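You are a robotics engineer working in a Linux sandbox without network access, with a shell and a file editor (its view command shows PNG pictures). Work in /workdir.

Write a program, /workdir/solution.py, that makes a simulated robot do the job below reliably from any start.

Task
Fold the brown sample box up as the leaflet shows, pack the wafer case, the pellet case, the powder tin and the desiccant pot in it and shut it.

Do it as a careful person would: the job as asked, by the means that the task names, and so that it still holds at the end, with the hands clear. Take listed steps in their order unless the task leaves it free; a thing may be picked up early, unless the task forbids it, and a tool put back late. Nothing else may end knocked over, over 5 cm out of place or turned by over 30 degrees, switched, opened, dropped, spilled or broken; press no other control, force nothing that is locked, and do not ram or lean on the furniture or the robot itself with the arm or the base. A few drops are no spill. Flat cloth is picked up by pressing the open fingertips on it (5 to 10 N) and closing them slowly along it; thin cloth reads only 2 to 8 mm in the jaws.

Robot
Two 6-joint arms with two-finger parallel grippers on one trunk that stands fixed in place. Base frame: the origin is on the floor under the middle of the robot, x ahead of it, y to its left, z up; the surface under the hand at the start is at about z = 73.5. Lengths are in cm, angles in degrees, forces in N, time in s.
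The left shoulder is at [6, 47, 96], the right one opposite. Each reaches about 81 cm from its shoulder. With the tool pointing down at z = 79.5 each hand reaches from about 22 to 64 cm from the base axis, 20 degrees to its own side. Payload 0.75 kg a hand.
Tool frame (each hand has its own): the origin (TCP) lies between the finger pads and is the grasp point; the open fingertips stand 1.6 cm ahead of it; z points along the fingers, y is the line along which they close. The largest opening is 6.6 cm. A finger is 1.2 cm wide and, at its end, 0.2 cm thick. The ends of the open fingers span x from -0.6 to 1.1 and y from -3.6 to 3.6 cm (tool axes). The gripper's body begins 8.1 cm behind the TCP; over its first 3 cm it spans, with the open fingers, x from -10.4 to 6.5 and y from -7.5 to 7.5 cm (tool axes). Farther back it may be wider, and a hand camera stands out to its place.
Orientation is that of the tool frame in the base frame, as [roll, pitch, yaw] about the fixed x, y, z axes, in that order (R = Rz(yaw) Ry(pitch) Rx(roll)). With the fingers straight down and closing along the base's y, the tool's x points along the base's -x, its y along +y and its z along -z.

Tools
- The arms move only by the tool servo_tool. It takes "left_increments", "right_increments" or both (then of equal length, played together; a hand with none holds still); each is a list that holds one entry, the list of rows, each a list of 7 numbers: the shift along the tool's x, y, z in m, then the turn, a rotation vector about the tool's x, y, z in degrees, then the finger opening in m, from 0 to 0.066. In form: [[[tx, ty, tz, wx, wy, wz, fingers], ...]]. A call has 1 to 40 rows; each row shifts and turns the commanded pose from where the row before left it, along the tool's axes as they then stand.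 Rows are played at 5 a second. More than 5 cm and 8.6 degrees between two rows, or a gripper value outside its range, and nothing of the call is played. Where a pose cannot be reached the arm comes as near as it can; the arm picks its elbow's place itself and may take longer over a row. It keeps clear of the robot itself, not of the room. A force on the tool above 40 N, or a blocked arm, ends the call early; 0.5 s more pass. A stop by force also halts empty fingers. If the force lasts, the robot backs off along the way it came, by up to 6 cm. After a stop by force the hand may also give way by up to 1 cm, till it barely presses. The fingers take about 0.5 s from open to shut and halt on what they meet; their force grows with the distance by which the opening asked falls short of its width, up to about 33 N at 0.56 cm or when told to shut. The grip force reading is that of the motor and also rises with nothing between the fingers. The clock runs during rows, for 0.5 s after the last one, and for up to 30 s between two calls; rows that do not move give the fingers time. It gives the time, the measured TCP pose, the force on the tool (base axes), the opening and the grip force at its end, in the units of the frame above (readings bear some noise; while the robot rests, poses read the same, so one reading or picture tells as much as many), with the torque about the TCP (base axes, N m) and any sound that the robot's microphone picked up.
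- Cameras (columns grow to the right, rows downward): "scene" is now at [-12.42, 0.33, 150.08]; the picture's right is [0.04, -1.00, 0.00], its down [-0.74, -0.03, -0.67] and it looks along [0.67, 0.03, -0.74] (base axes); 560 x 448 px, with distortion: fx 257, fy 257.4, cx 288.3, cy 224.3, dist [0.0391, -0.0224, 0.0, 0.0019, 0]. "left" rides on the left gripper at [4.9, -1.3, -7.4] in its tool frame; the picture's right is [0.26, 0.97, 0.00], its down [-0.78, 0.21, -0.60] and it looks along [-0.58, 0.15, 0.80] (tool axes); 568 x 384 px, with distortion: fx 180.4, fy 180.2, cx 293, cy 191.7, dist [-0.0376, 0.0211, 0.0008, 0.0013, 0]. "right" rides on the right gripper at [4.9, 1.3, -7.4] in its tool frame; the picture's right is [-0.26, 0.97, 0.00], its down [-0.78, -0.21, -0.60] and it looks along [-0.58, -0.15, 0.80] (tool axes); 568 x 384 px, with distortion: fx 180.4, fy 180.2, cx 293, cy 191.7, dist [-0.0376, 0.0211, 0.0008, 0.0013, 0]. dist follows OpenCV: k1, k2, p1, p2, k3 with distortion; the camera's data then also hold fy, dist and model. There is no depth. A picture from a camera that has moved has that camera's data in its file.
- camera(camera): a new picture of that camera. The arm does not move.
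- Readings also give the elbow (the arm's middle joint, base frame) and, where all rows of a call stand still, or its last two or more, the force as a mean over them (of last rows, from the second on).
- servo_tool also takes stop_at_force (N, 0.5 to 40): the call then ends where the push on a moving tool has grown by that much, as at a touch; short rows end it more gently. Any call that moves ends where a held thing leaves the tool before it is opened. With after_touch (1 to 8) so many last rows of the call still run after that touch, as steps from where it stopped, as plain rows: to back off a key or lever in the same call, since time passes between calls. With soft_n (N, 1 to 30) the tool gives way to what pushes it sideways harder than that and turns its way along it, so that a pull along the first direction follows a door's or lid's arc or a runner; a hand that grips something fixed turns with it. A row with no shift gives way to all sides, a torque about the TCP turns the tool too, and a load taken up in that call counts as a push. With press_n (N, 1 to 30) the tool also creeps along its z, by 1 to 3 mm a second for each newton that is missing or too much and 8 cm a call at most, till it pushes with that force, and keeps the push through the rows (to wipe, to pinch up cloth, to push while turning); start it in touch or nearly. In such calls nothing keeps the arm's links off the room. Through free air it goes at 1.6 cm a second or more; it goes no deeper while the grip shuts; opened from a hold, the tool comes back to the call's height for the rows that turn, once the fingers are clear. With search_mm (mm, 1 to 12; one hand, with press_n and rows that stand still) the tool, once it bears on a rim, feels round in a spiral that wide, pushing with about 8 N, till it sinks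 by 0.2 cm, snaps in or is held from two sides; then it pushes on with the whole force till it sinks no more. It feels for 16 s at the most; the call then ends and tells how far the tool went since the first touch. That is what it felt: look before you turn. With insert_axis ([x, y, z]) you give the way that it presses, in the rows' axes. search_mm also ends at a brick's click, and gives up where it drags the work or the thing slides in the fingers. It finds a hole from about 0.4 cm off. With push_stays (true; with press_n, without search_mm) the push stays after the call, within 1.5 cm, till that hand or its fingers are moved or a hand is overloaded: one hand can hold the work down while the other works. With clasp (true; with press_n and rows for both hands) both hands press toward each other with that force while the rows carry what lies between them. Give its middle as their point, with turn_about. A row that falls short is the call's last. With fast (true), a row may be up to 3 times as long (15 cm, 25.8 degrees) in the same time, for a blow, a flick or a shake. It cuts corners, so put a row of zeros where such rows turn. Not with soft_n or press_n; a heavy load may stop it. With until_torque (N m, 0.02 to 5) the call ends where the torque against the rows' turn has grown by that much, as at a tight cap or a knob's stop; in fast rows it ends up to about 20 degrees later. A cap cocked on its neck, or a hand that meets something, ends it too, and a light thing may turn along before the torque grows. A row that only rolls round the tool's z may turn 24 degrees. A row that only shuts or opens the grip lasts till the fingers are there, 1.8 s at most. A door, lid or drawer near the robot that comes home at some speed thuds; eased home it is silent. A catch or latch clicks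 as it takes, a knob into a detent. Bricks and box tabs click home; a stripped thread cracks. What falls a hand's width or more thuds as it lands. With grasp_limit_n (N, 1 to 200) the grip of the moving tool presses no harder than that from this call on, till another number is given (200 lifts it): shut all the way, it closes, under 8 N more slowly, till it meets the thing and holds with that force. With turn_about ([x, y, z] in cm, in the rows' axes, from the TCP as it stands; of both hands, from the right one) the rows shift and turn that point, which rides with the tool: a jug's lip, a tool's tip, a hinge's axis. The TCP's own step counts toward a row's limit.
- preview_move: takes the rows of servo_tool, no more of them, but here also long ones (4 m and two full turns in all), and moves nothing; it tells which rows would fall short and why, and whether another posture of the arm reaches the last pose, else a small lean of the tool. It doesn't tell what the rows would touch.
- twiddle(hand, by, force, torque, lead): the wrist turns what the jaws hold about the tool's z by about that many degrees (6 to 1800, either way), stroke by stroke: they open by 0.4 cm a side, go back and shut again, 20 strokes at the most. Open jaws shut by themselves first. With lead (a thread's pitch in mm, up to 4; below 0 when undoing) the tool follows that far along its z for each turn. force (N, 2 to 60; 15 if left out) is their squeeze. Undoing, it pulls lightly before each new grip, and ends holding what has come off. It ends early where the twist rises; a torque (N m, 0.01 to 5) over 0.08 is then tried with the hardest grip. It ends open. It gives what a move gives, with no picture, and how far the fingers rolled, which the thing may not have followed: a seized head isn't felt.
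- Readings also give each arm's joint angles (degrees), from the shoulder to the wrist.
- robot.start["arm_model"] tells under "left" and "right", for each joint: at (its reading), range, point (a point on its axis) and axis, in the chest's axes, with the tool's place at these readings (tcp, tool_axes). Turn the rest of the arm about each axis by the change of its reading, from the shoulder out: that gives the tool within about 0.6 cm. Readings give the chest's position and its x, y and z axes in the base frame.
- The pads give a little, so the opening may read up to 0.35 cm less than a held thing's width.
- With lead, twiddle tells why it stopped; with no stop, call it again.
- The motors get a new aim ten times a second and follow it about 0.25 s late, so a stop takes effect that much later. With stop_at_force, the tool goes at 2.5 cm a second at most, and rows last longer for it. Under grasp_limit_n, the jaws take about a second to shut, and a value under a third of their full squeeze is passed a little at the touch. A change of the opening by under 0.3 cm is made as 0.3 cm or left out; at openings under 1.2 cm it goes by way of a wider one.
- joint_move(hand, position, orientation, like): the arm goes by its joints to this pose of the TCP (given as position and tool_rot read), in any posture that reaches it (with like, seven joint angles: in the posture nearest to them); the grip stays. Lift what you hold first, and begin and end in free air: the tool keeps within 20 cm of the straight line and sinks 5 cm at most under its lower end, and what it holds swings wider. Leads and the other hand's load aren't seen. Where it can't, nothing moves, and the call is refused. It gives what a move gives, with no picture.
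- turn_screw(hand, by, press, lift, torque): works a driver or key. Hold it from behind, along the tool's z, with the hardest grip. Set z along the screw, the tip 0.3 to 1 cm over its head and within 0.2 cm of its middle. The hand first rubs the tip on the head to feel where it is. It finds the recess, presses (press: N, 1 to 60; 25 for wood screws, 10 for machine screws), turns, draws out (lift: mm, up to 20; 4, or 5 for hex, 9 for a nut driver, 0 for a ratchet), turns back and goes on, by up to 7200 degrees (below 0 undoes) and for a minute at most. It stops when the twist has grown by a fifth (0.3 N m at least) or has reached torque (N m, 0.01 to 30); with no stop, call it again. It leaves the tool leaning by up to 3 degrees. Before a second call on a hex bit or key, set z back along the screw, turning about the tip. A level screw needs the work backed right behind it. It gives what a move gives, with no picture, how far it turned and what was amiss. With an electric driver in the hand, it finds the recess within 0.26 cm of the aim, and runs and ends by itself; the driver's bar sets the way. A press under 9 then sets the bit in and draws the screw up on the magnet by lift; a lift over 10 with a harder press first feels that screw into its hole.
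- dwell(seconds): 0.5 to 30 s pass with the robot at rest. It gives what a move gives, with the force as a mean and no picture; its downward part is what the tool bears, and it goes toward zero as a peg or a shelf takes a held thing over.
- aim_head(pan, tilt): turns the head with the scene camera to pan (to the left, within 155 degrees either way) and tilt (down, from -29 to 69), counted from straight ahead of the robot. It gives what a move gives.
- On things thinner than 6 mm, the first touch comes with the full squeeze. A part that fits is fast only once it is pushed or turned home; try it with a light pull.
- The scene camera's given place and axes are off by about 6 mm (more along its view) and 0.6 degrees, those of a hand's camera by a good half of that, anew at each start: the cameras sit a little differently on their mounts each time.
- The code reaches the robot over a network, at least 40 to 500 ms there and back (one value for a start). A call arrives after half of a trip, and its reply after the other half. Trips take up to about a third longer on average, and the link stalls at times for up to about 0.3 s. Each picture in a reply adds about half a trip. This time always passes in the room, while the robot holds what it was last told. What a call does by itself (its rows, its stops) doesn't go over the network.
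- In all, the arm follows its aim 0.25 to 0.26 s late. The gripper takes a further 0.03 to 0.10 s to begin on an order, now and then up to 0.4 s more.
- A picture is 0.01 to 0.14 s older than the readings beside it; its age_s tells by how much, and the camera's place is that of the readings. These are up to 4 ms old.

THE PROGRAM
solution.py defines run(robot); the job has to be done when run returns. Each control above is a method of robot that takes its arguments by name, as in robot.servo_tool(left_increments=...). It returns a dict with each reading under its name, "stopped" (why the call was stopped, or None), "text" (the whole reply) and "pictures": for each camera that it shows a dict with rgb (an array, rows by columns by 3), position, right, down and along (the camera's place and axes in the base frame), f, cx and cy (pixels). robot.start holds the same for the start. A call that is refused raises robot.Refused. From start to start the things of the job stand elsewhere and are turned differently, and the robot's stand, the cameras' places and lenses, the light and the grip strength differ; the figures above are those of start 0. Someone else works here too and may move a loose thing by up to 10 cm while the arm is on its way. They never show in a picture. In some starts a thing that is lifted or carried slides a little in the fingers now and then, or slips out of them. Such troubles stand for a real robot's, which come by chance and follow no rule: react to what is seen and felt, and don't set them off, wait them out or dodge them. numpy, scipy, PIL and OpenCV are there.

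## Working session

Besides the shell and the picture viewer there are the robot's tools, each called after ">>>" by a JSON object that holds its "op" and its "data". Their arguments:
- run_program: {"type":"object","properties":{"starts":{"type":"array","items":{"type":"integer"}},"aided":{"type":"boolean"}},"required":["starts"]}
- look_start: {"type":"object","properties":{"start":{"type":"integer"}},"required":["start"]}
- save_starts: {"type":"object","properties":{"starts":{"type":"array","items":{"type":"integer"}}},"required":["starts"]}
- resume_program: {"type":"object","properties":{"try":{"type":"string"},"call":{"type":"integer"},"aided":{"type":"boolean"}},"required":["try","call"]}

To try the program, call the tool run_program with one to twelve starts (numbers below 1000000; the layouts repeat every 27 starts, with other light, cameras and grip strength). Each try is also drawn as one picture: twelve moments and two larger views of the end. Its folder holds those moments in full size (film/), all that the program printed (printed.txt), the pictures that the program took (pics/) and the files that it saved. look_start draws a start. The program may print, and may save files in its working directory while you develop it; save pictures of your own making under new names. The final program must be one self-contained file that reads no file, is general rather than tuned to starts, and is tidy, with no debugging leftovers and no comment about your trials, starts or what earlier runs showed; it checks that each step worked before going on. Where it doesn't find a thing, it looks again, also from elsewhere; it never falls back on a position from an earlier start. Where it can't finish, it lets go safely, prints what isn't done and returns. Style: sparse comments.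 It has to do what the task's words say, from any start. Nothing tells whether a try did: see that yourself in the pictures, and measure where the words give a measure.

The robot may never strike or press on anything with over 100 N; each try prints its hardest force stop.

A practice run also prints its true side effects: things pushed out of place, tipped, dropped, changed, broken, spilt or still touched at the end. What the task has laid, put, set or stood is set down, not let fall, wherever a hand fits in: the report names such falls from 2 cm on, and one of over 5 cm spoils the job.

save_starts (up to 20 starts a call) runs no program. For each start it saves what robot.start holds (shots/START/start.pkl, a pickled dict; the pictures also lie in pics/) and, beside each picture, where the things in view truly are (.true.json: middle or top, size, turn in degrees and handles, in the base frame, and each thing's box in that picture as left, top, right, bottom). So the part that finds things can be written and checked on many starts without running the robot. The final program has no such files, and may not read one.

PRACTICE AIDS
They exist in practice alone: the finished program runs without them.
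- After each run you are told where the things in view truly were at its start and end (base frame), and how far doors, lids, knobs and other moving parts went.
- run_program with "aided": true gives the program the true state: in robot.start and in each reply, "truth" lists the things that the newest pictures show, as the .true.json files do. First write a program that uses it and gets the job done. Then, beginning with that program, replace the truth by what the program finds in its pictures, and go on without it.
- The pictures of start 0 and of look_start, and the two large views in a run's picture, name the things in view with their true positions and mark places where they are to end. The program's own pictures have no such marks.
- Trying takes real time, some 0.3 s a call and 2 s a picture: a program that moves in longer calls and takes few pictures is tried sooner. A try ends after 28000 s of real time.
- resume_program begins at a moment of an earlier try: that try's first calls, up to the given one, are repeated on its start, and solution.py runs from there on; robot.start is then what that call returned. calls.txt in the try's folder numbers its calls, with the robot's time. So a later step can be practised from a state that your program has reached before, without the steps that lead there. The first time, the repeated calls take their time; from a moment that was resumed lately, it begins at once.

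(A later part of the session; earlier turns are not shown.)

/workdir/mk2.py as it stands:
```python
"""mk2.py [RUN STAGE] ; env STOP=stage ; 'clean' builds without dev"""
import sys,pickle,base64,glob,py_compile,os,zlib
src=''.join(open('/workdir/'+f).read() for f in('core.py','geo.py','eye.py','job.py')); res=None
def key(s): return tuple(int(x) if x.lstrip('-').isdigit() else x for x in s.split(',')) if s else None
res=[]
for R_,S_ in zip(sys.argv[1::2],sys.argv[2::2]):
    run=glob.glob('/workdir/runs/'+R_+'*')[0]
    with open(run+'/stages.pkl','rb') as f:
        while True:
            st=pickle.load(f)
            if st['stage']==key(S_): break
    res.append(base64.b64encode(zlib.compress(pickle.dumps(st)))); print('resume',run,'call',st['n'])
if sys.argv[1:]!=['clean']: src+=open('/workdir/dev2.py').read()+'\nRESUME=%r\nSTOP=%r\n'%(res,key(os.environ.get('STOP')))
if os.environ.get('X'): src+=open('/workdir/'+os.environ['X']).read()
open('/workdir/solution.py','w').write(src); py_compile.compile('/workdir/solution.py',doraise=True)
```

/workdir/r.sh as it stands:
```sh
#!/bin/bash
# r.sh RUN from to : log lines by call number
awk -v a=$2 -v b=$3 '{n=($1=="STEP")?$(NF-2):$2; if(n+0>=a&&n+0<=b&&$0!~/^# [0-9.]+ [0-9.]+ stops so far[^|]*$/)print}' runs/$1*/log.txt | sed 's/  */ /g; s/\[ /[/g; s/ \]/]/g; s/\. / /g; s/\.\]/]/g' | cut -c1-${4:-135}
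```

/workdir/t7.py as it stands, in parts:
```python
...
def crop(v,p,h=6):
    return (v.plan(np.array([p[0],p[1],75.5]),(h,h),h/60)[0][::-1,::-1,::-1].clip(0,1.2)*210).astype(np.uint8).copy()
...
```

```bash
cd /workdir && cat eye.py
```

```text
# ---------------------------------------------------------------- seeing the box

class Head:
    """Carries the scene camera; its `error` is laid out like an arm's."""
    name, q = 'scene', None

    def __init__(self):
        self.error = np.zeros(18)

    def place(self, q, error=None):
        return np.zeros(3), np.eye(3)


class View:
    """A picture, sorted into card (1), bare surroundings (-1) and what the dark robot may hide (0)."""

    def __init__(self, picture, holder):
        self.holder, self.q = holder, holder.q
        self.lens = np.array([[picture['f'], 0, picture['cx']],
                              [0, picture.get('fy', picture['f']), picture['cy']], [0, 0, 1.]])
        self.dist = np.array(picture.get('dist', [0] * 5), float)
        p, R = holder.place(self.q, np.zeros(18))
        axes = Rotation.from_matrix(np.array([picture[k] for k in ('right', 'down', 'along')]).T).as_matrix()
        self.mount = R.T @ (picture['position'] - p), R.T @ axes
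        rgb = cv2.GaussianBlur(picture['rgb'].astype(np.float32), (0, 0), .7)
        bright = rgb[rgb.mean(2) >= .75 * np.percentile(rgb.mean(2), 92)] + 1
        warmth = bright[:, 0] / bright[:, 2]
        self.rgb = rgb / np.median(bright[warmth < 1.12 * np.percentile(warmth, 20)], 0)
        red, blue = self.rgb[..., 0], self.rgb[..., 2]
        self.brown = red - blue
        card = (self.brown > .115 * (red + blue)) & (self.brown > .07)
        self.sort = np.where(card, 1., np.where(self.rgb.mean(2) > .5, -1., 0.)).astype(np.float32)
        self.aim()

    def pose(self, error):
        p, R = self.holder.place(self.q, error)
        return p + R @ (self.mount[0] + error[6:9]), R @ turn(error[9:12]) @ self.mount[1]

    def aim(self):
        self.eye, self.axes = self.pose(self.holder.error)

    def project(self, points):
        x, y, z = np.moveaxis((np.asarray(points) - self.eye) @ self.axes, -1, 0)
        x, y = (np.clip(a / np.maximum(z, 1e-3), -3, 3) for a in (x, y))
        k1, k2, p1, p2, k3 = self.dist
        r = x * x + y * y
        k = 1 + (k1 * r + k2 * r * r + k3 * r ** 3) * (r < 5)
        x, y = x * k + 2 * p1 * x * y + p2 * (r + 2 * x * x), y * k + 2 * p2 * x * y + p1 * (r + 2 * y * y)
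        return np.stack([x, y], -1) * self.lens.diagonal()[:2] + self.lens[:2, 2]

    def rays(self, pixels):
        flat = cv2.undistortPoints(np.asarray(pixels, float).reshape(-1, 1, 2), self.lens, self.dist)[:, 0]
        return np.c_[flat, np.ones(len(flat))] @ self.axes.T

    @staticmethod
    def sample(image, pixels):
        return cv2.remap(image, pixels.astype(np.float32), None, cv2.INTER_LINEAR)

    def plan(self, centre, half, scale):
        """The picture laid on the level plane through `centre`, and where each of its pixels lies."""
        x, y = np.meshgrid(*[np.arange(-h, h + scale / 2, scale) for h in half], indexing='ij')
        spots = np.stack([x, y, 0 * x], -1) + centre
        return self.sample(self.rgb, self.project(spots)), spots

    def grid(self, centre, radius=36):
        """Rays towards the surroundings of a point, and the signed area of card that each one sees."""
        scale = np.linalg.norm(centre - self.eye) / self.lens[0, 0]
        step = int(np.clip(.6 / scale, 2, 6))
        v, u = np.mgrid[:self.sort.shape[0]:step, :self.sort.shape[1]:step].reshape(2, -1)
        rays, sort = unit(self.rays(np.c_[u, v])), self.sort[v, u]
        near = (np.linalg.norm(np.cross(rays, centre - self.eye), axis=1) < radius) & (sort != 0)
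        return rays[near], sort[near] * (step * scale) ** 2

    def outline(self, box, radius):
        """Compares the box's outline with the picture, within `radius` cm.

        Gives how far the edge lies outside each point (pixels), the weight of that, how it changes with
        the box's pose and creases and with the camera's pose, and which points should have been seen."""
        frames = box.frames()
        R, origin = (np.array(a)[RIM_PANEL] for a in zip(*frames.values()))
        points, along, middle = (np.einsum('nij,nj->ni', R, a) for a in (RIM, RIM_ALONG, RIM_MIDDLE))
        out = unit(np.cross(points + origin - self.eye, along))
        out *= np.sign(np.sum(out * (points - middle), 1))[:, None]
        points += origin + R[:, :, 2] * CARD / 2 * np.sign(np.sum(out * R[:, :, 2], 1))[:, None]
        pixels = self.project(points)
        keep = ((pixels > 5) & (pixels < np.array(self.sort.shape[::-1]) - 6)).all(1)
        keep &= ~box.hides(self.eye, points + .15 * out - self.eye) & ~box.hides(self.eye, points + .6 * out - self.eye)
        if not keep.any():
            return None
        points, along, out, pixels, panel = (a[keep] for a in (points, along, out, pixels, RIM_PANEL))
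        normal = unit((self.project(points + .01 * along) - pixels) @ [[0, 1], [-1, 0]])
        scale = np.sum((self.project(points + .01 * out) - pixels) * normal, 1) / .01
        normal, scale = normal * np.sign(scale)[:, None], np.abs(scale)
        span = np.maximum(radius * scale, 2)

        steps = np.linspace(-1, 1, 41)
        line = pixels[:, None] + (span[:, None] * steps)[..., None] * normal[:, None]
        width = np.maximum(span / 20, 1)[:, None, None] * normal[:, None]
        drop = self.sample(self.brown, line - width) - self.sample(self.brown, line + width)
        inside, outside = (self.sample(self.sort, line + k * (width + 2 * normal[:, None])) for k in (-1, 1))
        drop *= (inside > .3) & (outside < -.3)
        best = (drop * (1 - .5 * steps ** 2)).argmax(1)
        drop = np.maximum(drop - .7 * drop[np.arange(len(best)), best, None], 0)
        drop *= np.abs(np.arange(41) - best[:, None]) < 12
        found = drop.max(1) > .012
        offset = span * (drop @ steps) / (drop.sum(1) + 1e-9)
        weight = found / (1 + (offset / np.maximum(span / 3, 1)) ** 2) / (1 + (.15 * scale) ** 2 + (span / 4) ** 2)

        pull = out * scale[:, None]
        by_box = [pull[:, 0], pull[:, 1], np.radians(np.cross(points - box.at(0, 0), pull)[:, 2])]
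        for name, carried in zip(CREASES, CARRIES[panel].T):
            (S, origin), (_, point, axis, _) = frames[name], PANELS[name]
            by_box.append(carried * np.radians(np.cross((points - origin) @ S - [*point, 0], pull @ S) @ [*axis, 0]))
        by_camera = -np.c_[pull, np.radians(np.cross(points - self.eye, pull))]
        due = (inside[:, 20] != 0) & (outside[:, 20] != 0)
        return offset, weight, np.array(by_box).T, by_camera, due, found & (np.abs(offset) < 1 + .25 * scale)

    def sensitivity(self):
        """How the camera's place and axes change with the errors of what holds it."""
        poses = [self.pose(self.holder.error + step) for step in np.eye(18) * .01]
        return np.array([[*(eye - self.eye), *rotvec(axes @ self.axes.T)] for eye, axes in poses]).T / .01


class Eyes:
    """Follows the box in the pictures, and learns the errors of the arms and cameras from the flat blank."""

    DOUBT = np.tile([1, 1, 1, 3, 3, 3, .35, .35, .35, .35, .35, .35, .5, .5, .5, .4, .4, .4], (3, 1))
    DOUBT[2, 6:12] = .7
    JITTER = np.array([.05, .05, .05, .1, .1, .1, .4])

    def __init__(self, body):
        self.robot, self.head = body.robot, Head()
        self.holders = [*body.arms, self.head]
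        self.knowledge = np.diag(self.DOUBT.ravel() ** -2)

    def take(self, *holders):
        return [View(self.robot.camera(camera=h.name)['pictures'][h.name], h) for h in holders]

    def fit(self, box, views, radii, loose=(), learn=False):
        """Refines the box and its `loose` creases on its outline; gives the share that the pictures bear out."""
        n = 3 + len(CREASES)
        angles = np.array([box.angle[name] for name in CREASES])
        x = start = np.r_[box.pose, angles, np.ravel([h.error for h in self.holders])]
        doubt = np.where(angles == 0, 1e-3, [5 if name in loose else .5 for name in CREASES])
        prior = block_diag(np.diag(np.r_[5, 5, 10, doubt] ** -2), self.knowledge * (1 if learn else 1e6))
        for radius in radii:
            H, g, seen = prior.copy(), prior @ (start - x), np.zeros(2)
            for view in views:
                compared = view.outline(box, radius)
                if compared is None:
                    continue
                offset, weight, by_box, by_camera, due, met = compared
                A = np.zeros((len(offset), len(x) + 1))
                A[:, :n], A[:, -1] = by_box, offset
                if learn:
                    first = n + 18 * self.holders.index(view.holder)
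                    A[:, first:first + 18] = by_camera @ view.sensitivity()
                C = np.c_[by_camera, np.ones(len(offset))] * self.JITTER
                WA, WC = A.T * weight, C.T * weight
                M = WA @ A - WA @ C @ np.linalg.solve(WC @ C + np.eye(7), WC @ A)
                H, g, seen = H + M[:-1, :-1], g + M[:-1, -1], seen + [(due & met).sum(), due.sum()]
            x = x + np.linalg.solve(H, g)
            box.pose = x[:3]
            box.angle.update(zip(CREASES, np.where(angles == 0, 0, x[3:n])))
            if learn:
                for holder, error in zip(self.holders, x[n:].reshape(3, 18)):
                    holder.error = error
                for view in views:
                    view.aim()
        if learn:
            self.knowledge = np.linalg.inv(np.linalg.inv(H)[n:, n:])
        return seen[0] / (seen[1] + 20)

    def sight_fingers(self, arm, views):
        """Refines a hand camera's mount from the ends of the open fingers, which are dark in all pictures."""
        view, light = views[0], np.max([v.rgb.mean(2) for v in views], 0)
        p, R = arm.place(view.q)
        x, z = np.meshgrid(np.arange(-.9, 1.6, .03), np.arange(-.5, 3.5, .03))
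        for y in -3.3, 3.3:
            dark = view.sample(light, view.project(p + np.stack([x, 0 * x + y, z], -1) @ R.T)) < .5
            end = z[dark].max(initial=0)
            if not .3 < end < 3.3:
                continue
            seen = np.array([x[dark & (z > end - .5)].mean(), y, end])
            ray = seen - R.T @ (view.eye - p)
            across = np.eye(3) - np.outer(unit(ray), unit(ray))
            H, first = np.zeros((3, 54)), 18 * self.holders.index(arm) + 6
            H[:, first:first + 6] = across @ np.c_[np.eye(3), np.radians(np.cross(np.eye(3), ray)).T] / .04
            self.knowledge = self.knowledge + H.T @ H
            change = np.linalg.solve(self.knowledge, H.T @ across @ (TIP + [0, y, 0] - seen) / .04)
            for holder, error in zip(self.holders, change.reshape(3, 18)):
                holder.error = holder.error + error
            view.aim()
            p, R = arm.place(view.q)

    def choose(self, box, views, states):
        """Folds the box to whichever of these states, or its present one, covers the card in the pictures best."""
        states = [{name: box.angle[name] for name in states[0]}] + states
        moving = [n for n in PANELS if set(states[0]) & set(lineage(n))]
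        score = np.r_[2., np.zeros(len(states) - 1)]
        for view in views:
            rays, area = view.grid(box.at(0, 0))
            free = ~box.hides(view.eye, rays, set(PANELS) - set(moving))
            rays, area = rays[free], area[free]
            score += [area @ box.hides(view.eye, rays, moving, **state) for state in states]
        box.angle.update(states[score.argmax()])

    def follow(self, box, views, doubts=(), least=.55):
        """Brings the box up to date if it is about where it was; each doubt lists states that creases may be in."""
        new, loose = Box(*box.pose, box.lid, box.angle), [name for states in doubts for name in states[0]]
        self.fit(new, views, (3, 2, 1.2), loose)
        for radii in (2, 1.2, .7), (1.2, .7, .4, .25):
            new.angle = dict(box.angle)
            for states in doubts:
                self.choose(new, views, states)
            share = self.fit(new, views, radii, loose)
        if share > least:
            box.pose, box.angle = new.pose, new.angle
        return share > least

    def search(self, view, known, states):
        """Finds the box anywhere in a scene picture: flat, or as it is `known`, or in one of the states."""
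        rays, area = view.grid(np.array([45., 0, TABLE]), 62)
        spots = view.eye + rays * ((TABLE - view.eye[2]) / rays[:, 2:])
        count, labels, stats, _ = cv2.connectedComponentsWithStats((view.sort > 0).astype(np.uint8))
        pixel = view.project(spots).round().astype(int)
        blob = labels[pixel[:, 1], pixel[:, 0]] * (spots[:, 0] < 72)
        middle = spots[blob == 1 + np.bincount(blob, minlength=count + 1)[1:].argmax()].mean(0)

        def guess(yaw, lid, angle):
            box = Box(*middle[:2], yaw, lid, angle)
            box.pose[:2] += (middle - spots[box.hides(view.eye, rays)].mean(0))[:2]
            return box

        def overlap(box):
            return area @ box.hides(view.eye, rays)
        kinds, yaws = [(1, None), (-1, None)], range(-90, 90, 8)
        if known:
            kinds = [(known.lid, {**known.angle, **state}) for state in [{}, *states]]
            yaws = known.pose[2] + np.arange(-64, 65, 8)
        boxes = [max((guess(yaw, *kind) for yaw in yaws), key=overlap) for kind in kinds]
        for box in boxes:
            self.fit(box, [view], (3, 2, 1.2, .8))
        return max(boxes, key=overlap)


# ---------------------------------------------------------------- seeing the things to pack

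# Length, width (none if round), height, and the top's lightness, redness and greenness with their leeway.
THINGS = {'pellet case': (4.8, 3.6, 1.8, (.62, -.5, -.08), (.35, .32, .2)),
          'desiccant pot': (3.6, None, 2., (.8, .55, -.06), (.35, .36, .14)),
          'wafer case': (4.6, 4.6, 1.8, (.42, 0, 0), (.28, .14, .1)),
          'powder tin': (4.4, None, 2., (.95, 0, 0), (.25, .12, .08))}
LABEL = np.array([.95, 0, 0])


def find_thing(view, box, name, centre, half, avoid=(), scale=.1):
    """The best match for a thing's top within `half` cm of `centre`: how good it is, its place and its turn."""
    length, width, height, colour, leeway = THINGS[name]
    image, spots = view.plan([*centre[:2], TABLE + height], np.add(half, 6), scale)
    x, y = np.meshgrid(*[np.arange(-round(6 / scale), round(6 / scale) + 1) * scale] * 2, indexing='ij')
    radius = np.hypot(x, y)

    def mean(values, zone):
        return cv2.filter2D(values.astype(np.float32), -1, zone / zone.sum())
    grads = [cv2.Sobel(image, -1, dy, dx) / 8 / scale for dx, dy in ((1, 0), (0, 1))]
    xx, yy, xy = (np.sum(a * b, 2) for a, b in ((grads[0],) * 2, (grads[1],) * 2, grads))
    field = np.array([xx - yy, 2 * xy]) / (xx + yy + .06 ** 2)
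    tint = image @ np.array([[1 / 3, 1, -.5], [1 / 3, 0, 1], [1 / 3, -1, -.5]], np.float32)
    card = box.hides(view.eye, spots.reshape(-1, 3) - view.eye).reshape(spots.shape[:2])
    clutter = (tint[..., 1] > .07) & (mean(card, radius < 1.2) < .01)
    trust = 1 / (1 + (mean(clutter, np.abs(radius - 4.7) < 1.2) / .22) ** 2)
    trust *= np.interp(np.linalg.norm(spots[..., :2], axis=2), (79, 88), (1, .5))
    trust *= (np.abs(spots[..., :2] - centre[:2]) <= half).all(2)
    for spot in avoid:
        trust *= np.linalg.norm(spots[..., :2] - spot[:2], axis=2) > 3.3

    def misfit(zone, expected):
        return np.sum(((mean(tint, zone) - expected) / leeway) ** 4, 2)
    label = misfit(radius < .9, .8 * LABEL + .2 * np.array(colour))
    best = 0., None, 0.
    for yaw in range(0, 90 if width == length else 180, round(50 * scale)) if width else [0]:
        if width:
            a, b = np.abs(x * cos(yaw) + y * sin(yaw)) - length / 2, np.abs(y * cos(yaw) - x * sin(yaw)) - width / 2
            depth, normal = -np.maximum(a, b), yaw + 90 * (b > a)
        else:
            depth, normal = length / 2 - radius, atan2(y, x)
        edge = np.exp(-(depth / (1.1 * scale)) ** 2)
        shape = sum(cv2.filter2D(f, -1, edge * k(2 * normal) / edge.sum()) for f, k in zip(field, (cos, sin)))
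        score = trust * shape / (1 + (label + misfit(np.abs(depth - .4) < .2, colour)) / 2)
        at = np.unravel_index(score.argmax(), score.shape)
        if score[at] > best[0]:
            best = score[at], spots[at], yaw
    return best


def bare_table(view):
    """Spots on the table, how far the bare top reaches around each, and the x of the table's near edge."""
    image, spots = view.plan([45, 0, TABLE], (27, 72), .5)
    bare = (image.mean(2) > .72) & (np.ptp(image, axis=2) < .13)
    room = cv2.distanceTransform(np.pad(bare, 1).astype(np.uint8), cv2.DIST_L2, 5)[1:-1, 1:-1] * .5
    edge = np.percentile(spots[(room > 1.2).argmax(0), 0, 0][np.abs(spots[0, :, 1]) < 45], 30) - 1.2
    return spots.reshape(-1, 3), room.ravel(), edge
```

```bash
cd /workdir && cat geo.py; sed -n 95,335p runs/060_start199/calls.txt | cut -c1-110 | head -130
```

```text
# ---------------------------------------------------------------- the box

CARD = .25


def panels():
    """Each panel's parent, crease (a point and the axis that folds it up) and outline in the flat blank.

    u runs across the blank, v from the front wall towards the lid."""
    def both(half):
        return half + [(-u, v) for u, v in half[::-1]]
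    out = {'base': (None, None, None, both([(8.1, -7.68), (8.1, 7.63)]))}
    for name, parent, v, half in (('front', 'base', -7.68, [(8.22, -7.68), (8.22, -12.5)]),
                                  ('top', 'front', -12.5, [(7.91, -12.5), (7.87, -13.2)]),
                                  ('inner', 'top', -13.2, [(7.87, -13.2), (7.6, -17.8)]),
                                  ('back', 'base', 7.63, [(8.12, 7.63), (8.12, 12.4)]),
                                  ('lid', 'back', 12.4, [(7.88, 12.4), (7.88, 26.7)]),
                                  ('flap', 'lid', 26.7, [(7.25, 26.7), (6.05, 30.68)])):
        out[name] = (parent, (0, v), (np.sign(v), 0), both(half))
    for s, n in ((-1, 'near '), (1, 'far ')):
        for name, parent, point, axis, outline in (
                ('side', 'base', (8.1, 0), (0, -s), [(8.1, -7.3), (12.95, -7.3), (12.95, 7.22), (8.1, 7.22)]),
                ('front ear', n + 'side', (0, -7.35), (-1, 0),
                 [(8.5, -7.35), (8.5, -13.37), (11.8, -13.37), (12.77, -11.35), (12.77, -7.35)]),
                ('back ear', n + 'side', (0, 7.3), (1, 0),
                 [(8.5, 7.3), (12.77, 7.3), (12.77, 10.75), (11.8, 12.8), (8.5, 12.8)]),
                ('wing', 'lid', (7.75, 0), (0, -s), [(7.8, 13.0), (8.7, 13.28), (9.75, 14.13), (10.65, 15.37),
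                                                     (11.7, 17.4), (11.7, 24.5), (7.8, 26.03)])):
            out[n + name] = (parent, (s * point[0], point[1]), axis, [(s * u, v) for u, v in outline])
    return out


PANELS = panels()
CREASES = list(PANELS)[1:]


class Box:
    """Where the box is and how far its creases are folded. `lid` is 1 with the lid to the left, else -1."""

    def __init__(self, x, y, yaw, lid, angle=None):
        self.pose, self.lid = np.array([x, y, yaw], float), lid
        self.angle = dict(angle or dict.fromkeys(CREASES, 0.))

    @property
    def axes(self):
        return rz(self.pose[2]) * [1, self.lid, 1]

    def at(self, u, v, h=0.):
        return np.array([*self.pose[:2], TABLE]) + self.axes @ [u, v, h]

    def frames(self, **angles):
        """For each panel, the axes and origin that take its part of the flat blank into the room."""
        out = {'base': (self.axes, self.at(0, 0, CARD / 2))}
        for name in CREASES:
            parent, point, axis, _ = PANELS[name]
            (R, origin), fold = out[parent], turn([*axis, 0], angles.get(name, self.angle[name]))
            out[name] = R @ fold, origin + R @ (np.eye(3) - fold) @ [*point, 0]
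        return out

    def on(self, panel, points, **angles):
        """Where points (u, v, height over the card's middle) of the flat blank go with their panel."""
        R, origin = self.frames(**angles)[panel]
        return np.asarray(points, float) @ R.T + origin

    def corners(self):
        return np.vstack([np.array(PANELS[n][3]) @ R.T[:2] + origin for n, (R, origin) in self.frames().items()])

    def rim(self):
        R, origin = (np.array(a)[RIM_PANEL] for a in zip(*self.frames().values()))
        return np.einsum('nij,nj->ni', R, RIM) + origin

    def hides(self, eye, rays, panels=PANELS, **angles):
        """Which of the rays from `eye` meet one of the panels."""
        hit, frames = np.zeros(len(rays), bool), self.frames(**angles)
        for name in panels:
            R, origin = frames[name]
            corners = np.array(PANELS[name][3]) @ R.T[:2] + origin - eye
            walls = np.cross(corners, np.roll(corners, 1, 0))
            hit |= (walls * np.sign(walls @ corners.mean(0))[:, None] @ rays.T > 0).all(0)
        return hit


def lineage(name):
    """The creases that carry a panel."""
    return [] if name == 'base' else [name] + lineage(PANELS[name][0])


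def rim():
    """Points along the edges of all panels, the directions of those edges, and whose they are."""
    out = []
    for i, (_, _, _, outline) in enumerate(PANELS.values()):
        outline = np.c_[outline, np.zeros(len(outline))]
        for a, b in zip(outline, np.roll(outline, 1, 0)):
            length = np.linalg.norm(b - a)
            for s in np.linspace(.4, length - .4, int(length / .6)) if length > 1.2 else ():
                out.append((a + unit(b - a) * s, unit(b - a), outline.mean(0), i))
    return map(np.array, zip(*out))


RIM, RIM_ALONG, RIM_MIDDLE, RIM_PANEL = rim()
CARRIES = np.array([[crease in lineage(name) for crease in CREASES] for name in PANELS])
95 174.9 s servo_tool
96 175.1 s camera
97 175.5 s camera
98 175.9 s camera
99 180.1 s servo_tool
100 183.7 s servo_tool
101 186.0 s servo_tool
102 186.3 s camera
103 186.7 s camera
104 187.0 s camera
105 192.0 s servo_tool
106 194.1 s servo_tool
107 195.4 s servo_tool
108 196.8 s servo_tool
109 198.8 s servo_tool
110 200.8 s servo_tool
111 202.2 s servo_tool
112 203.8 s servo_tool
113 205.6 s servo_tool
114 207.4 s servo_tool
115 209.4 s servo_tool
116 211.4 s servo_tool
117 215.4 s servo_tool
118 215.6 s camera
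119 216.0 s camera
120 216.4 s camera
121 220.1 s servo_tool
122 224.6 s servo_tool
123 226.6 s servo_tool
124 230.3 s servo_tool
125 234.1 s servo_tool
126 236.8 s servo_tool
127 240.2 s servo_tool
128 243.3 s servo_tool
129 243.6 s camera
130 243.9 s camera
131 244.3 s camera
132 248.0 s servo_tool
133 252.5 s servo_tool
134 254.5 s servo_tool
135 258.2 s servo_tool
136 262.0 s servo_tool
137 264.7 s servo_tool
138 268.1 s servo_tool
139 271.0 s servo_tool
140 271.3 s camera
141 271.6 s camera
142 272.0 s camera
143 277.1 s servo_tool
144 279.2 s servo_tool
145 280.6 s servo_tool
146 281.9 s servo_tool
147 283.8 s servo_tool
148 285.4 s servo_tool
149 287.3 s servo_tool
150 291.2 s servo_tool
151 291.5 s camera
152 291.8 s camera
153 292.2 s camera
154 297.1 s servo_tool
155 299.7 s servo_tool
156 301.1 s servo_tool
157 302.4 s servo_tool
158 303.7 s servo_tool
159 305.7 s servo_tool
160 307.2 s servo_tool
161 309.2 s servo_tool
162 313.1 s servo_tool
163 313.3 s camera
164 313.7 s camera
165 314.1 s camera
166 319.2 s servo_tool
167 321.3 s servo_tool
168 322.6 s servo_tool
169 324.0 s servo_tool
170 325.9 s servo_tool
171 327.5 s servo_tool
172 329.4 s servo_tool
173 333.4 s servo_tool
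174 333.6 s camera
175 334.0 s camera
176 334.3 s camera
177 338.6 s servo_tool
178 342.2 s servo_tool
179 344.4 s servo_tool
180 344.6 s camera
181 345.0 s camera
182 345.4 s camera
183 350.2 s servo_tool
184 352.4 s servo_tool
185 353.7 s servo_tool
186 355.0 s servo_tool
187 357.6 s servo_tool
188 359.1 s servo_tool
189 361.1 s servo_tool
190 365.0 s servo_tool
191 365.2 s camera
192 365.6 s camera
193 366.0 s camera
194 370.8 s servo_tool
195 373.5 s servo_tool
196 374.9 s servo_tool
197 376.2 s servo_tool
198 377.6 s servo_tool
199 379.9 s servo_tool
200 381.5 s servo_tool
201 383.4 s servo_tool
202 387.4 s servo_tool
203 387.6 s camera
204 388.0 s camera
205 388.4 s camera
206 393.2 s servo_tool
207 395.4 s servo_tool
208 396.7 s servo_tool
209 398.1 s servo_tool
210 400.0 s servo_tool
211 401.5 s servo_tool
212 403.5 s servo_tool
213 407.5 s servo_tool
214 407.8 s camera
215 408.1 s camera
216 408.5 s camera
217 413.4 s servo_tool
218 416.1 s servo_tool
219 417.4 s servo_tool
220 418.8 s servo_tool
221 421.1 s servo_tool
222 422.6 s servo_tool
223 424.6 s servo_tool
224 428.6 s servo_tool
```

```bash
cd /workdir && cat f2.sh; cat rl.py; ls runs/060_start199/pics | grep png | tr '\n' ' '; cat core.py
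```

```text
#!/bin/bash
# f2.sh RUN from to [arm]
./r.sh $1 $2 $3 170 | grep -aE "^ :|LOOK|^#| ${4:-r} aim" | sed 's/^ *//; s/ z [-0-9. ]*$//; s/push \[[^]]*\] //; s/^\([0-9]*\) [0-9.]* [lr] aim/\1/; s/: the force on the tool.*/ FORCE/; s/: the held thing.*/ LEFT/' | cut -c1-125 | tr '\n' '~' | sed 's/~: [0-9]*/ =>/g' | tr '~' '\n'
import sys,glob,re
for pat in sys.argv[1:]:
  for d in sorted(glob.glob('runs/'+pat+'*')):
    try: L=open(d+'/log.txt').read().split('\n')
    except Exception: continue
    A={}; rows=[]; on=0
    for l in L:
        if l.startswith(' :'):
            A.update({k:v for k,v in (x.split('=') for x in l.split()[2:])})
            if rows and rows[-1][0]==l.split()[1]: rows[-1][3]=dict(A)
        m=re.match(r' \. (\d+) \S+ (\w) aim \[(.*?)\] err \[(.*?)\] push \[(.*?)\] F \[(.*?)\] gap (\S+) (\S+)',l)
        if m:
            aim,err,F=[[float(x) for x in m.group(i).split()] for i in(3,4,6)]
            if abs(aim[0]-3.5)<.05 and abs(aim[1]+19)<.1 and abs(aim[2]-7)<.1: on=5; rows.append(['-',0,0,None]); continue
            if on and abs(aim[0]-3.5)<.05: on-=1; rows.append([m.group(1),err[2],F[2],dict(A)])
    print(d[5:].replace('_start',' '),end=' ')
    for n,e,F,a in rows[:6]:
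        if n=='-': continue
        print('|%4.1f %2.0f t%s i%s %s/%s'%(e,F,a.get('top'),a.get('inner'),a.get('nS'),a.get('fS')),end='')
    print()
000_left.png 000_right.png 000_scene.png 004_scene.png 006_left.png 007_right.png 010_left.png 011_right.png 013_left.png 014_right.png 017_left.png 018_right.png 020_left.png 021_right.png 024_left.png 025_right.png 027_left.png 028_right.png 031_left.png 032_right.png 034_scene.png 036_scene.png 039_right.png 047_scene.png 050_left.png 058_scene.png 061_left.png 062_right.png 063_scene.png 068_left.png 069_right.png 070_scene.png 084_left.png 085_right.png 086_scene.png 104_left.png 105_right.png 106_scene.png 118_left.png 119_right.png 120_scene.png 125_left.png 126_right.png 127_scene.png 143_left.png 144_right.png 145_scene.png 156_left.png 157_right.png 158_scene.png 168_left.png 169_right.png 170_scene.png 180_left.png 181_right.png 182_scene.png 193_left.png 194_right.png 195_scene.png 205_left.png 206_right.png 207_scene.png 211_left.png 212_right.png 213_scene.png 223_left.png 224_right.png 225_scene.png 236_left.png 237_right.png 238_scene.png 247_left.png 248_right.png 249_scene.png 258_left.png 259_right.png 260_scene.png 269_left.png 270_right.png 271_scene.png 280_left.png 281_right.png 282_scene.png 286_left.png 287_right.png 288_scene.png 297_left.png 298_right.png 299_scene.png 308_left.png 309_right.png 310_scene.png 319_left.png 320_right.png 321_scene.png 325_left.png 326_right.png 327_scene.png 336_left.png 337_right.png 338_scene.png 348_left.png 349_right.png 350_scene.png 359_left.png 360_right.png 361_scene.png """Folds the sample box with both hands, packs the four things in it and shuts it.

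The box is modelled as hinged panels and followed by its outline in the pictures. Lengths are in cm."""
import copy
import itertools
import re

import cv2
import numpy as np
from scipy.linalg import block_diag
from scipy.spatial import ConvexHull
from scipy.spatial.transform import Rotation

TABLE = 73.5
UP = np.array([0., 0., 1.])
TIP = np.array([.3, 0., 1.6])


def unit(v):
    v = np.asarray(v, float)
    return v / np.linalg.norm(v, axis=-1, keepdims=True)


def turn(axis, degrees=None):
    """Rotation about an axis, or by a rotation vector in degrees."""
    v = np.asarray(axis, float) if degrees is None else unit(axis) * degrees
    return cv2.Rodrigues(np.radians(v))[0]


def ry(a):
    return turn([0, a, 0])


def rz(a):
    return turn([0, 0, a])


def rotvec(R):
    return Rotation.from_matrix(R).as_rotvec(degrees=True)


def sin(a):
    return np.sin(np.radians(a))


def cos(a):
    return np.cos(np.radians(a))


def atan2(y, x):
    return np.degrees(np.arctan2(y, x))


def wrap(a):
    return (a + 180) % 360 - 180


def hand(across, tilt, side, lean):
    """Tool axes that close along `across`, tilted that way, with the camera on `side` and leaning there."""
    z = -(cos(lean) * (sin(tilt) * across + cos(tilt) * UP) + sin(lean) * side)
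    x = unit(side - z * (z @ side))
    return np.array([x, np.cross(z, x), z]).T


def finger(R, towards, gap):
    """The tip of the finger that lies `towards` a direction, in tool axes."""
    return TIP + [0, np.sign(R[:, 1] @ towards) * gap / 2, 0]


DOWN = np.diag([-1., 1., -1.])


class Failed(Exception):
    pass


# ---------------------------------------------------------------- arms

LOW = np.array([-175, -104, 30, -175, 13, -175.])
HIGH = np.array([175, 70, 178, 175, 126, 175.])
STIFFNESS = np.array([1.35, 5.5, 5.5, 1.15, 2.5, 0.2])      # N m per degree
SAG = np.array([0, 0.6, 0.2, 0, 0.2, 0])
DEAD_BAND = np.array([0.03, 0.62, 0.4, 0.25, 0.28, 0.1])
UPPER_ARM, FOREARM, HAND = np.array([5.955, 0, 30]), 30., 19.97
TRUNK = 25.      # an upright hand has to stay ahead of this
LEANS = np.array([[0, 0, 0]] + [[a * cos(b), a * sin(b), 0] for a in range(2, 41, 2) for b in range(0, 360, 30)])


class Arm:
    """One arm. `error` holds its joint offsets, camera mount and base offset, as seen by its camera."""

    def __init__(self, name, reading):
        self.name = name
        self.sign = -1 if name == 'left' else 1
        self.shoulder = np.array([6., -47. * self.sign, 96.])
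        self.error = np.zeros(18)
        self.read(reading)
        self.halted()

    def read(self, reading):
        n = self.name
        self.q = np.array(reading[n + '_joint angles'], float)[[0, 1, 3, 4, 5, 6]]
        self.force = np.array(reading[n + '_contact_force'], float)
        self.opening, self.grip = reading[n + '_finger_gap'], reading[n + '_grasp_force']

    def resume(self):
        """Counts the rows on from the measured pose, which gives the commanded one only roughly."""
        self.sent, self.adrift = self.chain(self.q - SAG)[:2], True

    def halted(self):
        self.resume()
        self.aim = self.pull = self.q
        self.slack, self.bias, self.push = np.zeros(6), np.zeros(6), np.zeros(3)
        self.gap = float(np.clip(self.opening - .6 * (self.grip > 3), 0, 6.6))

    def trim(self):
        """Makes up for what the hand, at rest in free air, is off its aim."""
        self.bias = self.bias + self.aim - self.q
        self.adrift |= self.astray()

    def astray(self):
        return np.linalg.norm(self.tip() - self.aimed()[0]) > 1.6

    def chain(self, q):
        """Nominal TCP place and axes, and each joint's axis and a point on it."""
        s = self.sign
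        R1 = rz(s * q[0])
        R2 = R1 @ ry(q[1])
        R3 = R2 @ ry(q[2])
        R4 = R3 @ rz(s * q[3])
        R5 = R4 @ ry(q[4])
        elbow = self.shoulder + R2 @ UPPER_ARM
        wrist = elbow + FOREARM * R3[:, 2]
        axes = np.array([s * UP, R1[:, 1], R1[:, 1], s * R3[:, 2], R4[:, 1], s * R5[:, 2]])
        points = np.array([self.shoulder, self.shoulder, elbow, wrist, wrist, wrist])
        return wrist + HAND * R5[:, 2], R5 @ rz(s * q[5]), axes, points

    def place(self, q, error=None):
        """True TCP place and axes at these joint readings."""
        e = self.error if error is None else error
        p, R = self.chain(q + e[:6])[:2]
        B = turn(e[15:])
        return self.shoulder + e[12:15] + B @ (p - self.shoulder), B @ R

    def joints(self, p, R, near):
        """Joint readings that put the TCP there, in the posture nearest to `near`; None if out of reach."""
        e, s = self.error, self.sign
        B = turn(e[15:]).T
        R = B @ R
        w = B @ (p - self.shoulder - e[12:15]) - HAND * R[:, 2]
        upper = np.linalg.norm(UPPER_ARM)
        c = (w @ w - upper ** 2 - FOREARM ** 2) / (2 * upper * FOREARM)
        if abs(c) > 1:
            return None
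        bend, kink, waist = np.degrees(np.arccos(c)), atan2(UPPER_ARM[0], UPPER_ARM[2]), atan2(w[1], w[0])
        q1 = atan2(np.hypot(w[0], w[1]), w[2]) - atan2(FOREARM * sin(bend), upper + FOREARM * c) - kink
        M = (rz(waist) @ ry(q1 + bend + kink)).T @ R
        q3, q4 = s * atan2(M[1, 2], M[0, 2]), np.degrees(np.arccos(np.clip(M[2, 2], -1, 1)))
        q5 = s * atan2(M[2, 1], -M[2, 0])
        options = np.array([[s * waist, q1, bend + kink, q3, q4, q5],
                            [s * waist, q1, bend + kink, q3 + 180, -q4, q5 + 180]]) - e[:6]
        return wrap(options[np.abs(wrap(options - near))[:, 3:5].sum(1).argmin()])

    def reach(self, p, R, point=TIP, give=16):
        """Joints that bring a point of the hand to p, with its axes at most `give` degrees from R; or None."""
        for lean in LEANS[np.linalg.norm(LEANS, axis=1) <= give + .1]:
            S = turn(lean) @ R
            q = self.joints(p - S @ point, S, self.aim)
            if q is not None and (LOW < q).all() and (q < HIGH).all():
                tcp, axes = self.chain(q)[:2]
                if tcp[0] > TRUNK + 9.5 * max(axes[0, 2], 0):
                    return q

    def tip(self, point=TIP):
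        p, R = self.place(self.q)
        return p + R @ point

    def aimed(self, point=TIP):
        p, R = self.place(self.aim)
        return p + R @ point, R

    def command(self, q, push, gap, point):
        """The pose to command for the joints to go to q and bear with `push`, allowing for their give and friction."""
        p, R, axes, points = self.chain(q)
        pull = q + (np.cross(axes, p + R @ point - points) @ push) / 100 / STIFFNESS
        self.slack = np.clip(self.slack + (pull - self.pull) / .15, -1, 1)
        self.aim, self.pull, self.push, self.gap = q, pull, push, gap
        return (*self.chain(pull - SAG + DEAD_BAND * self.slack + self.bias)[:2], gap)

    def commands(self, ways):
        def solve(p, R):
            q = self.reach(p, R, way.point, way.give)
            if q is None:
                raise Failed('the %s hand cannot reach %s' % (self.name, p.round()))
            return q
        out = []
        for way in ways:
            p0, R0 = self.aimed(way.point)
            p1 = p0 if way.p is None else np.asarray(way.p, float)
            q1 = solve(p1, R0 if way.R is None else way.R)
            roll = self.sign * (q1[5] - self.aim[5])
            w = rotvec(R0.T @ self.place(q1)[1] @ rz(-roll))
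            f0, f1 = self.push, np.zeros(3) if way.push is None else np.asarray(way.push, float)
            g0, g1 = self.gap, self.gap if way.gap is None else float(np.clip(way.gap, 0, 6.6))
            n = int(max(np.linalg.norm(p1 - p0) / way.step, np.linalg.norm(w + roll * UP) / 7.5, way.rows - .5)) + 1
            for k in np.arange(1, n + 1) / n:
                gap = g0 + (g1 - g0) * k
                if k < 1 and min(abs(gap - self.gap), abs(gap - g1)) < .31:
                    gap = self.gap
                q = solve(p0 + (p1 - p0) * k, R0 @ turn(w * k) @ rz(roll * k))
                out.append(self.command(q, f0 + (f1 - f0) * k, gap, way.point))
        return out

    def rows(self, commands):
        out = []
        for p, R, gap in commands:
            (p0, R0), self.sent = self.sent, (p, R)
            w = rotvec(R0.T @ R)
            n = int(max(np.linalg.norm(p - p0) / 4.95, np.linalg.norm(w) / 8.55)) + 1
            out += [[*((R0 @ turn(w * i / n)).T @ (p - p0) / n / 100), *(w / n), gap / 100] for i in range(n)]
        return [[float(x) for x in row] for row in out]


class Way:
    """A waypoint for a point of the hand; `step` is in cm per row, `push` the force to bear with."""

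    def __init__(self, p=None, R=None, gap=None, push=None, step=3.5, rows=1, point=TIP, give=16):
        self.p, self.R, self.gap, self.push = p, R, gap, push
        self.step, self.rows, self.point, self.give = step, rows, np.asarray(point, float), give


class Body:
    def __init__(self, robot):
        self.robot = robot
        self.arms = self.left, self.right = Arm('left', robot.start), Arm('right', robot.start)
        self.clicks = 0

    def call(self, control, **arguments):
        try:
            reply = getattr(self.robot, control)(**arguments)
        except self.robot.Refused as refusal:
            raise Failed(refusal)
        for arm in self.arms:
            arm.read(reply)
            arm.adrift |= arm.name + ' hand out of reach' in reply['text']
        self.clicks += reply['text'].partition('heard:')[2].split('\n')[0].count('click')
        return reply

    def play(self, commands, **options):
        """Gives why the arms stopped, if they did, and after how many rows."""
        rows = {arm: arm.rows(poses) for arm, poses in commands.items()}
        n = max(map(len, rows.values()))
        for arm, r in rows.items():
            r += [[0., 0., 0., 0., 0., 0., arm.gap / 100]] * (n - len(r))
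        for i in range(0, n, 40):
            chunks = {arm.name + '_increments': [r[i:i + 40]] for arm, r in rows.items()}
            stopped = self.call('servo_tool', **chunks, **options)['stopped']
            if stopped:
                return stopped, i + int((re.findall(r'row (\d+)', stopped) or [1])[0])
        return None, n

    def move(self, *plans, firm=False, laden=False, **options):
        """Plays (arm, waypoints) pairs together. A `firm` move may end in a stop by force.

        Card that gives way under a finger is taken for a lost load, so only a `laden` move ends at that."""
        planned = {arm: copy.copy(arm) for arm, _ in plans}
        commands = {arm: planned[arm].commands(ways) for arm, ways in plans}
        for arm in planned:
            vars(arm).update(vars(planned[arm]))
        stopped, played = self.play(commands, **options)
        for _ in range(3):
            if laden or 'held thing' not in (stopped or ''):
                break
            for arm in self.arms:
                commands[arm] = commands.get(arm, [])[played - 1:] or [(*arm.sent, arm.gap)]
                arm.resume()
            stopped, played = self.play(commands)
        if stopped:
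            for arm in self.arms:
                arm.halted()
            if not firm:
                raise Failed(stopped)

    def settle(self):
        """Makes the commanded poses those that the rows count from; the hands have to be in free air."""
        for arm in self.arms:
            arm.bias = np.zeros(6)
            if arm.adrift or arm.astray():
                p, R = arm.sent
                self.call('joint_move', hand=arm.name, position=p.tolist(), like=np.insert(arm.aim, 2, 0).tolist(),
                          orientation=Rotation.from_matrix(R).as_euler('xyz', degrees=True).tolist())
                arm.adrift = False
```

```bash
cd /workdir && mkdir -p v && python3 - <<'E'
from PIL import Image, ImageDraw
d='runs/060_start199/pics/'
sets=[('156_left','157_right','158_scene'),('168_left','169_right','170_scene'),('180_left','181_right','182_scene'),('193_left','194_right','195_scene')]
W=Image.new('RGB',(568*2+420,384*len(sets)))
for i,s in enumerate(sets):
    for j,n in enumerate(s):
        im=Image.open(d+n+'.png').convert('RGB')
        if j==2: im=im.crop((210,140,350,268)).resize((420,384))
        ImageDraw.Draw(im).text((5,5),n,fill='red')
        W.paste(im,(568*j,384*i))
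W.save('v/a.png')
E
```

```text
(no output)
```

View /workdir/v/a.png

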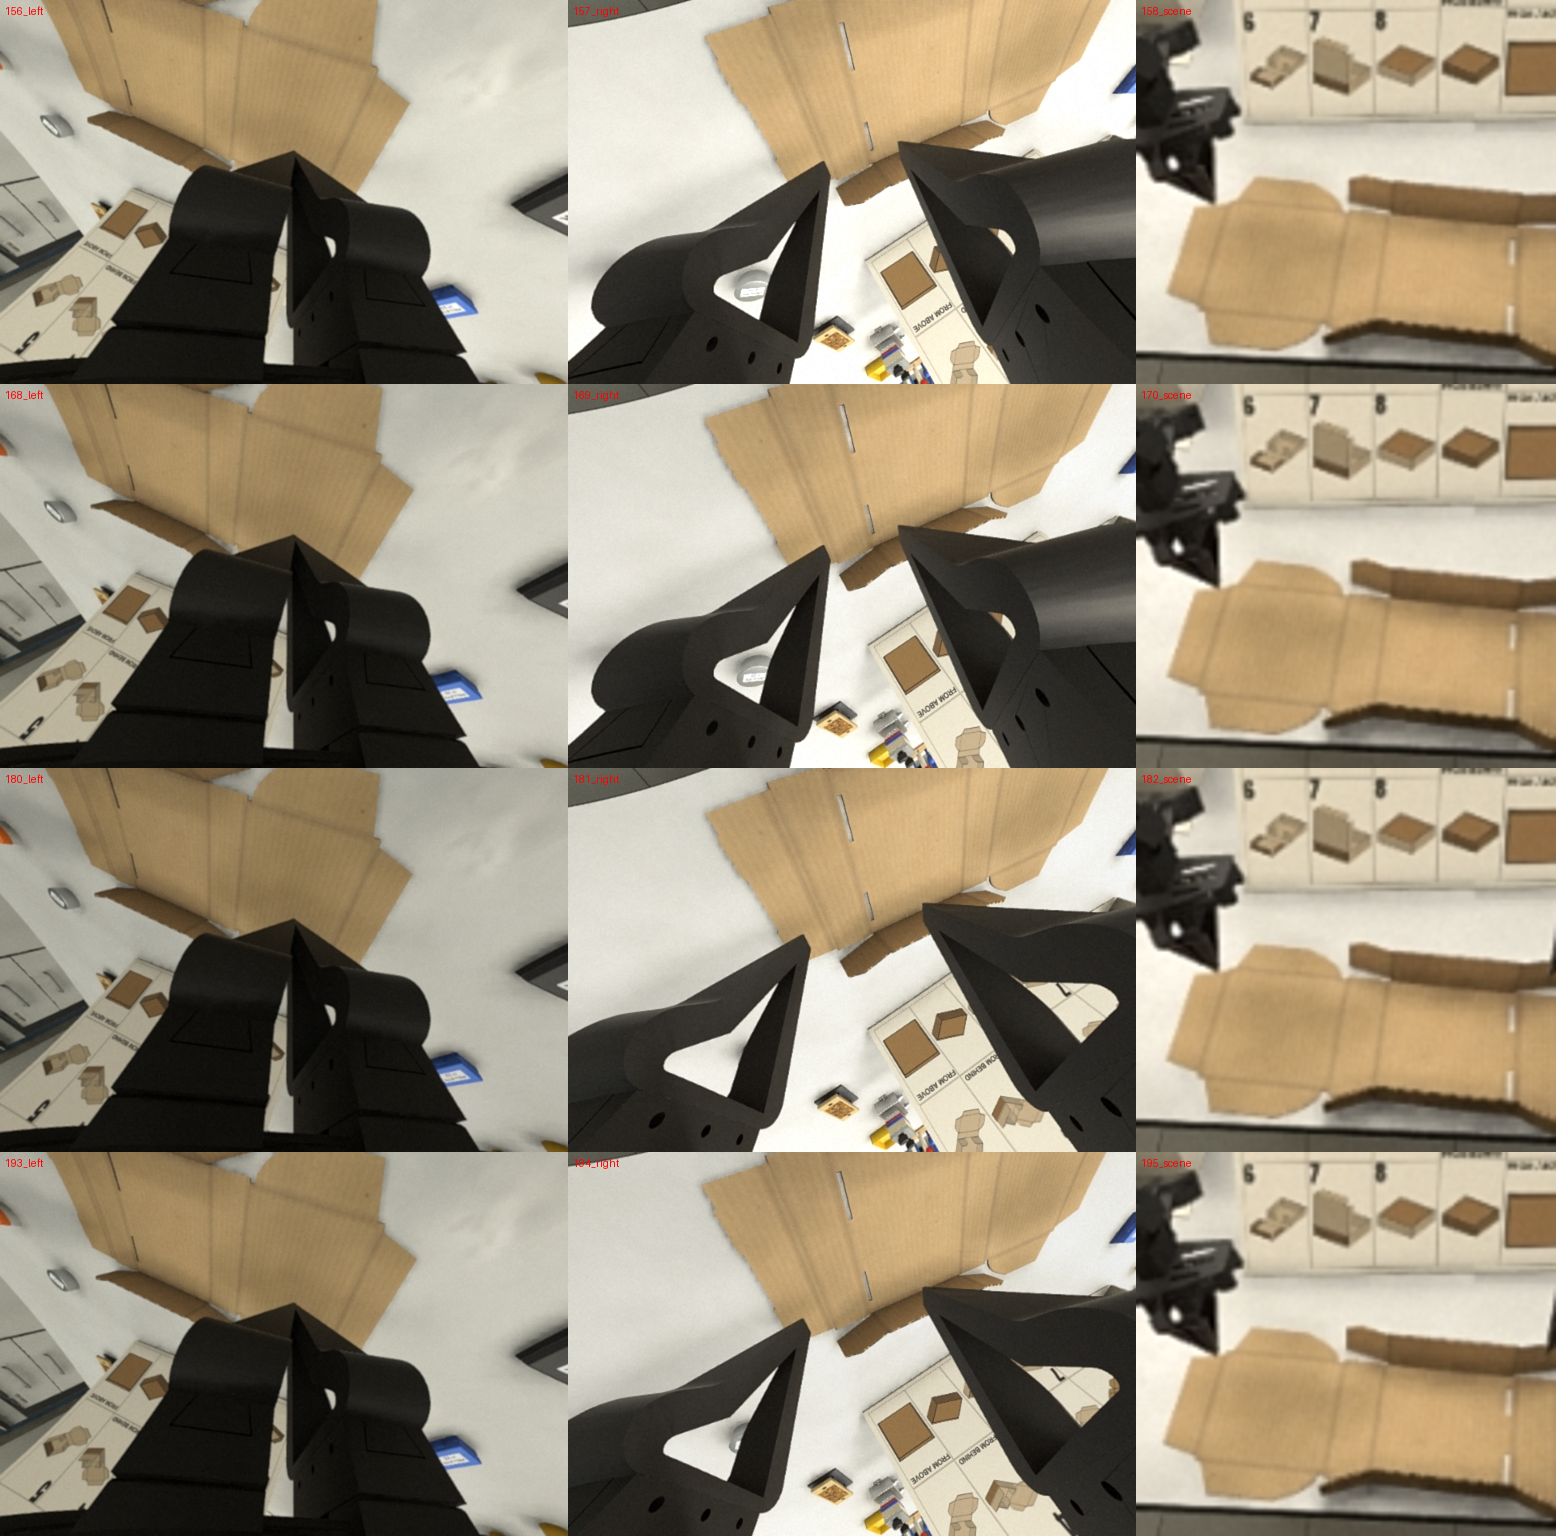

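```bash
cd /workdir && STOP=fold_ears,back python3 mk2.py && cat sl.sh r.sh
```

```text
#!/bin/bash
# sl.sh FILE [pattern] [width]
grep -aE "${2:-^(STEP|FAIL|END|CRASH|#|Trace)}" $1 | sed 's/  */ /g; s/\[ /[/g; s/ \]/]/g' | cut -c1-${3:-130}
#!/bin/bash
# r.sh RUN from to : log lines by call number
awk -v a=$2 -v b=$3 '{n=($1=="STEP")?$(NF-2):$2; if(n+0>=a&&n+0<=b&&$0!~/^# [0-9.]+ [0-9.]+ stops so far[^|]*$/)print}' runs/$1*/log.txt | sed 's/  */ /g; s/\[ /[/g; s/ \]/]/g; s/\. / /g; s/\.\]/]/g' | cut -c1-${4:-135}
```

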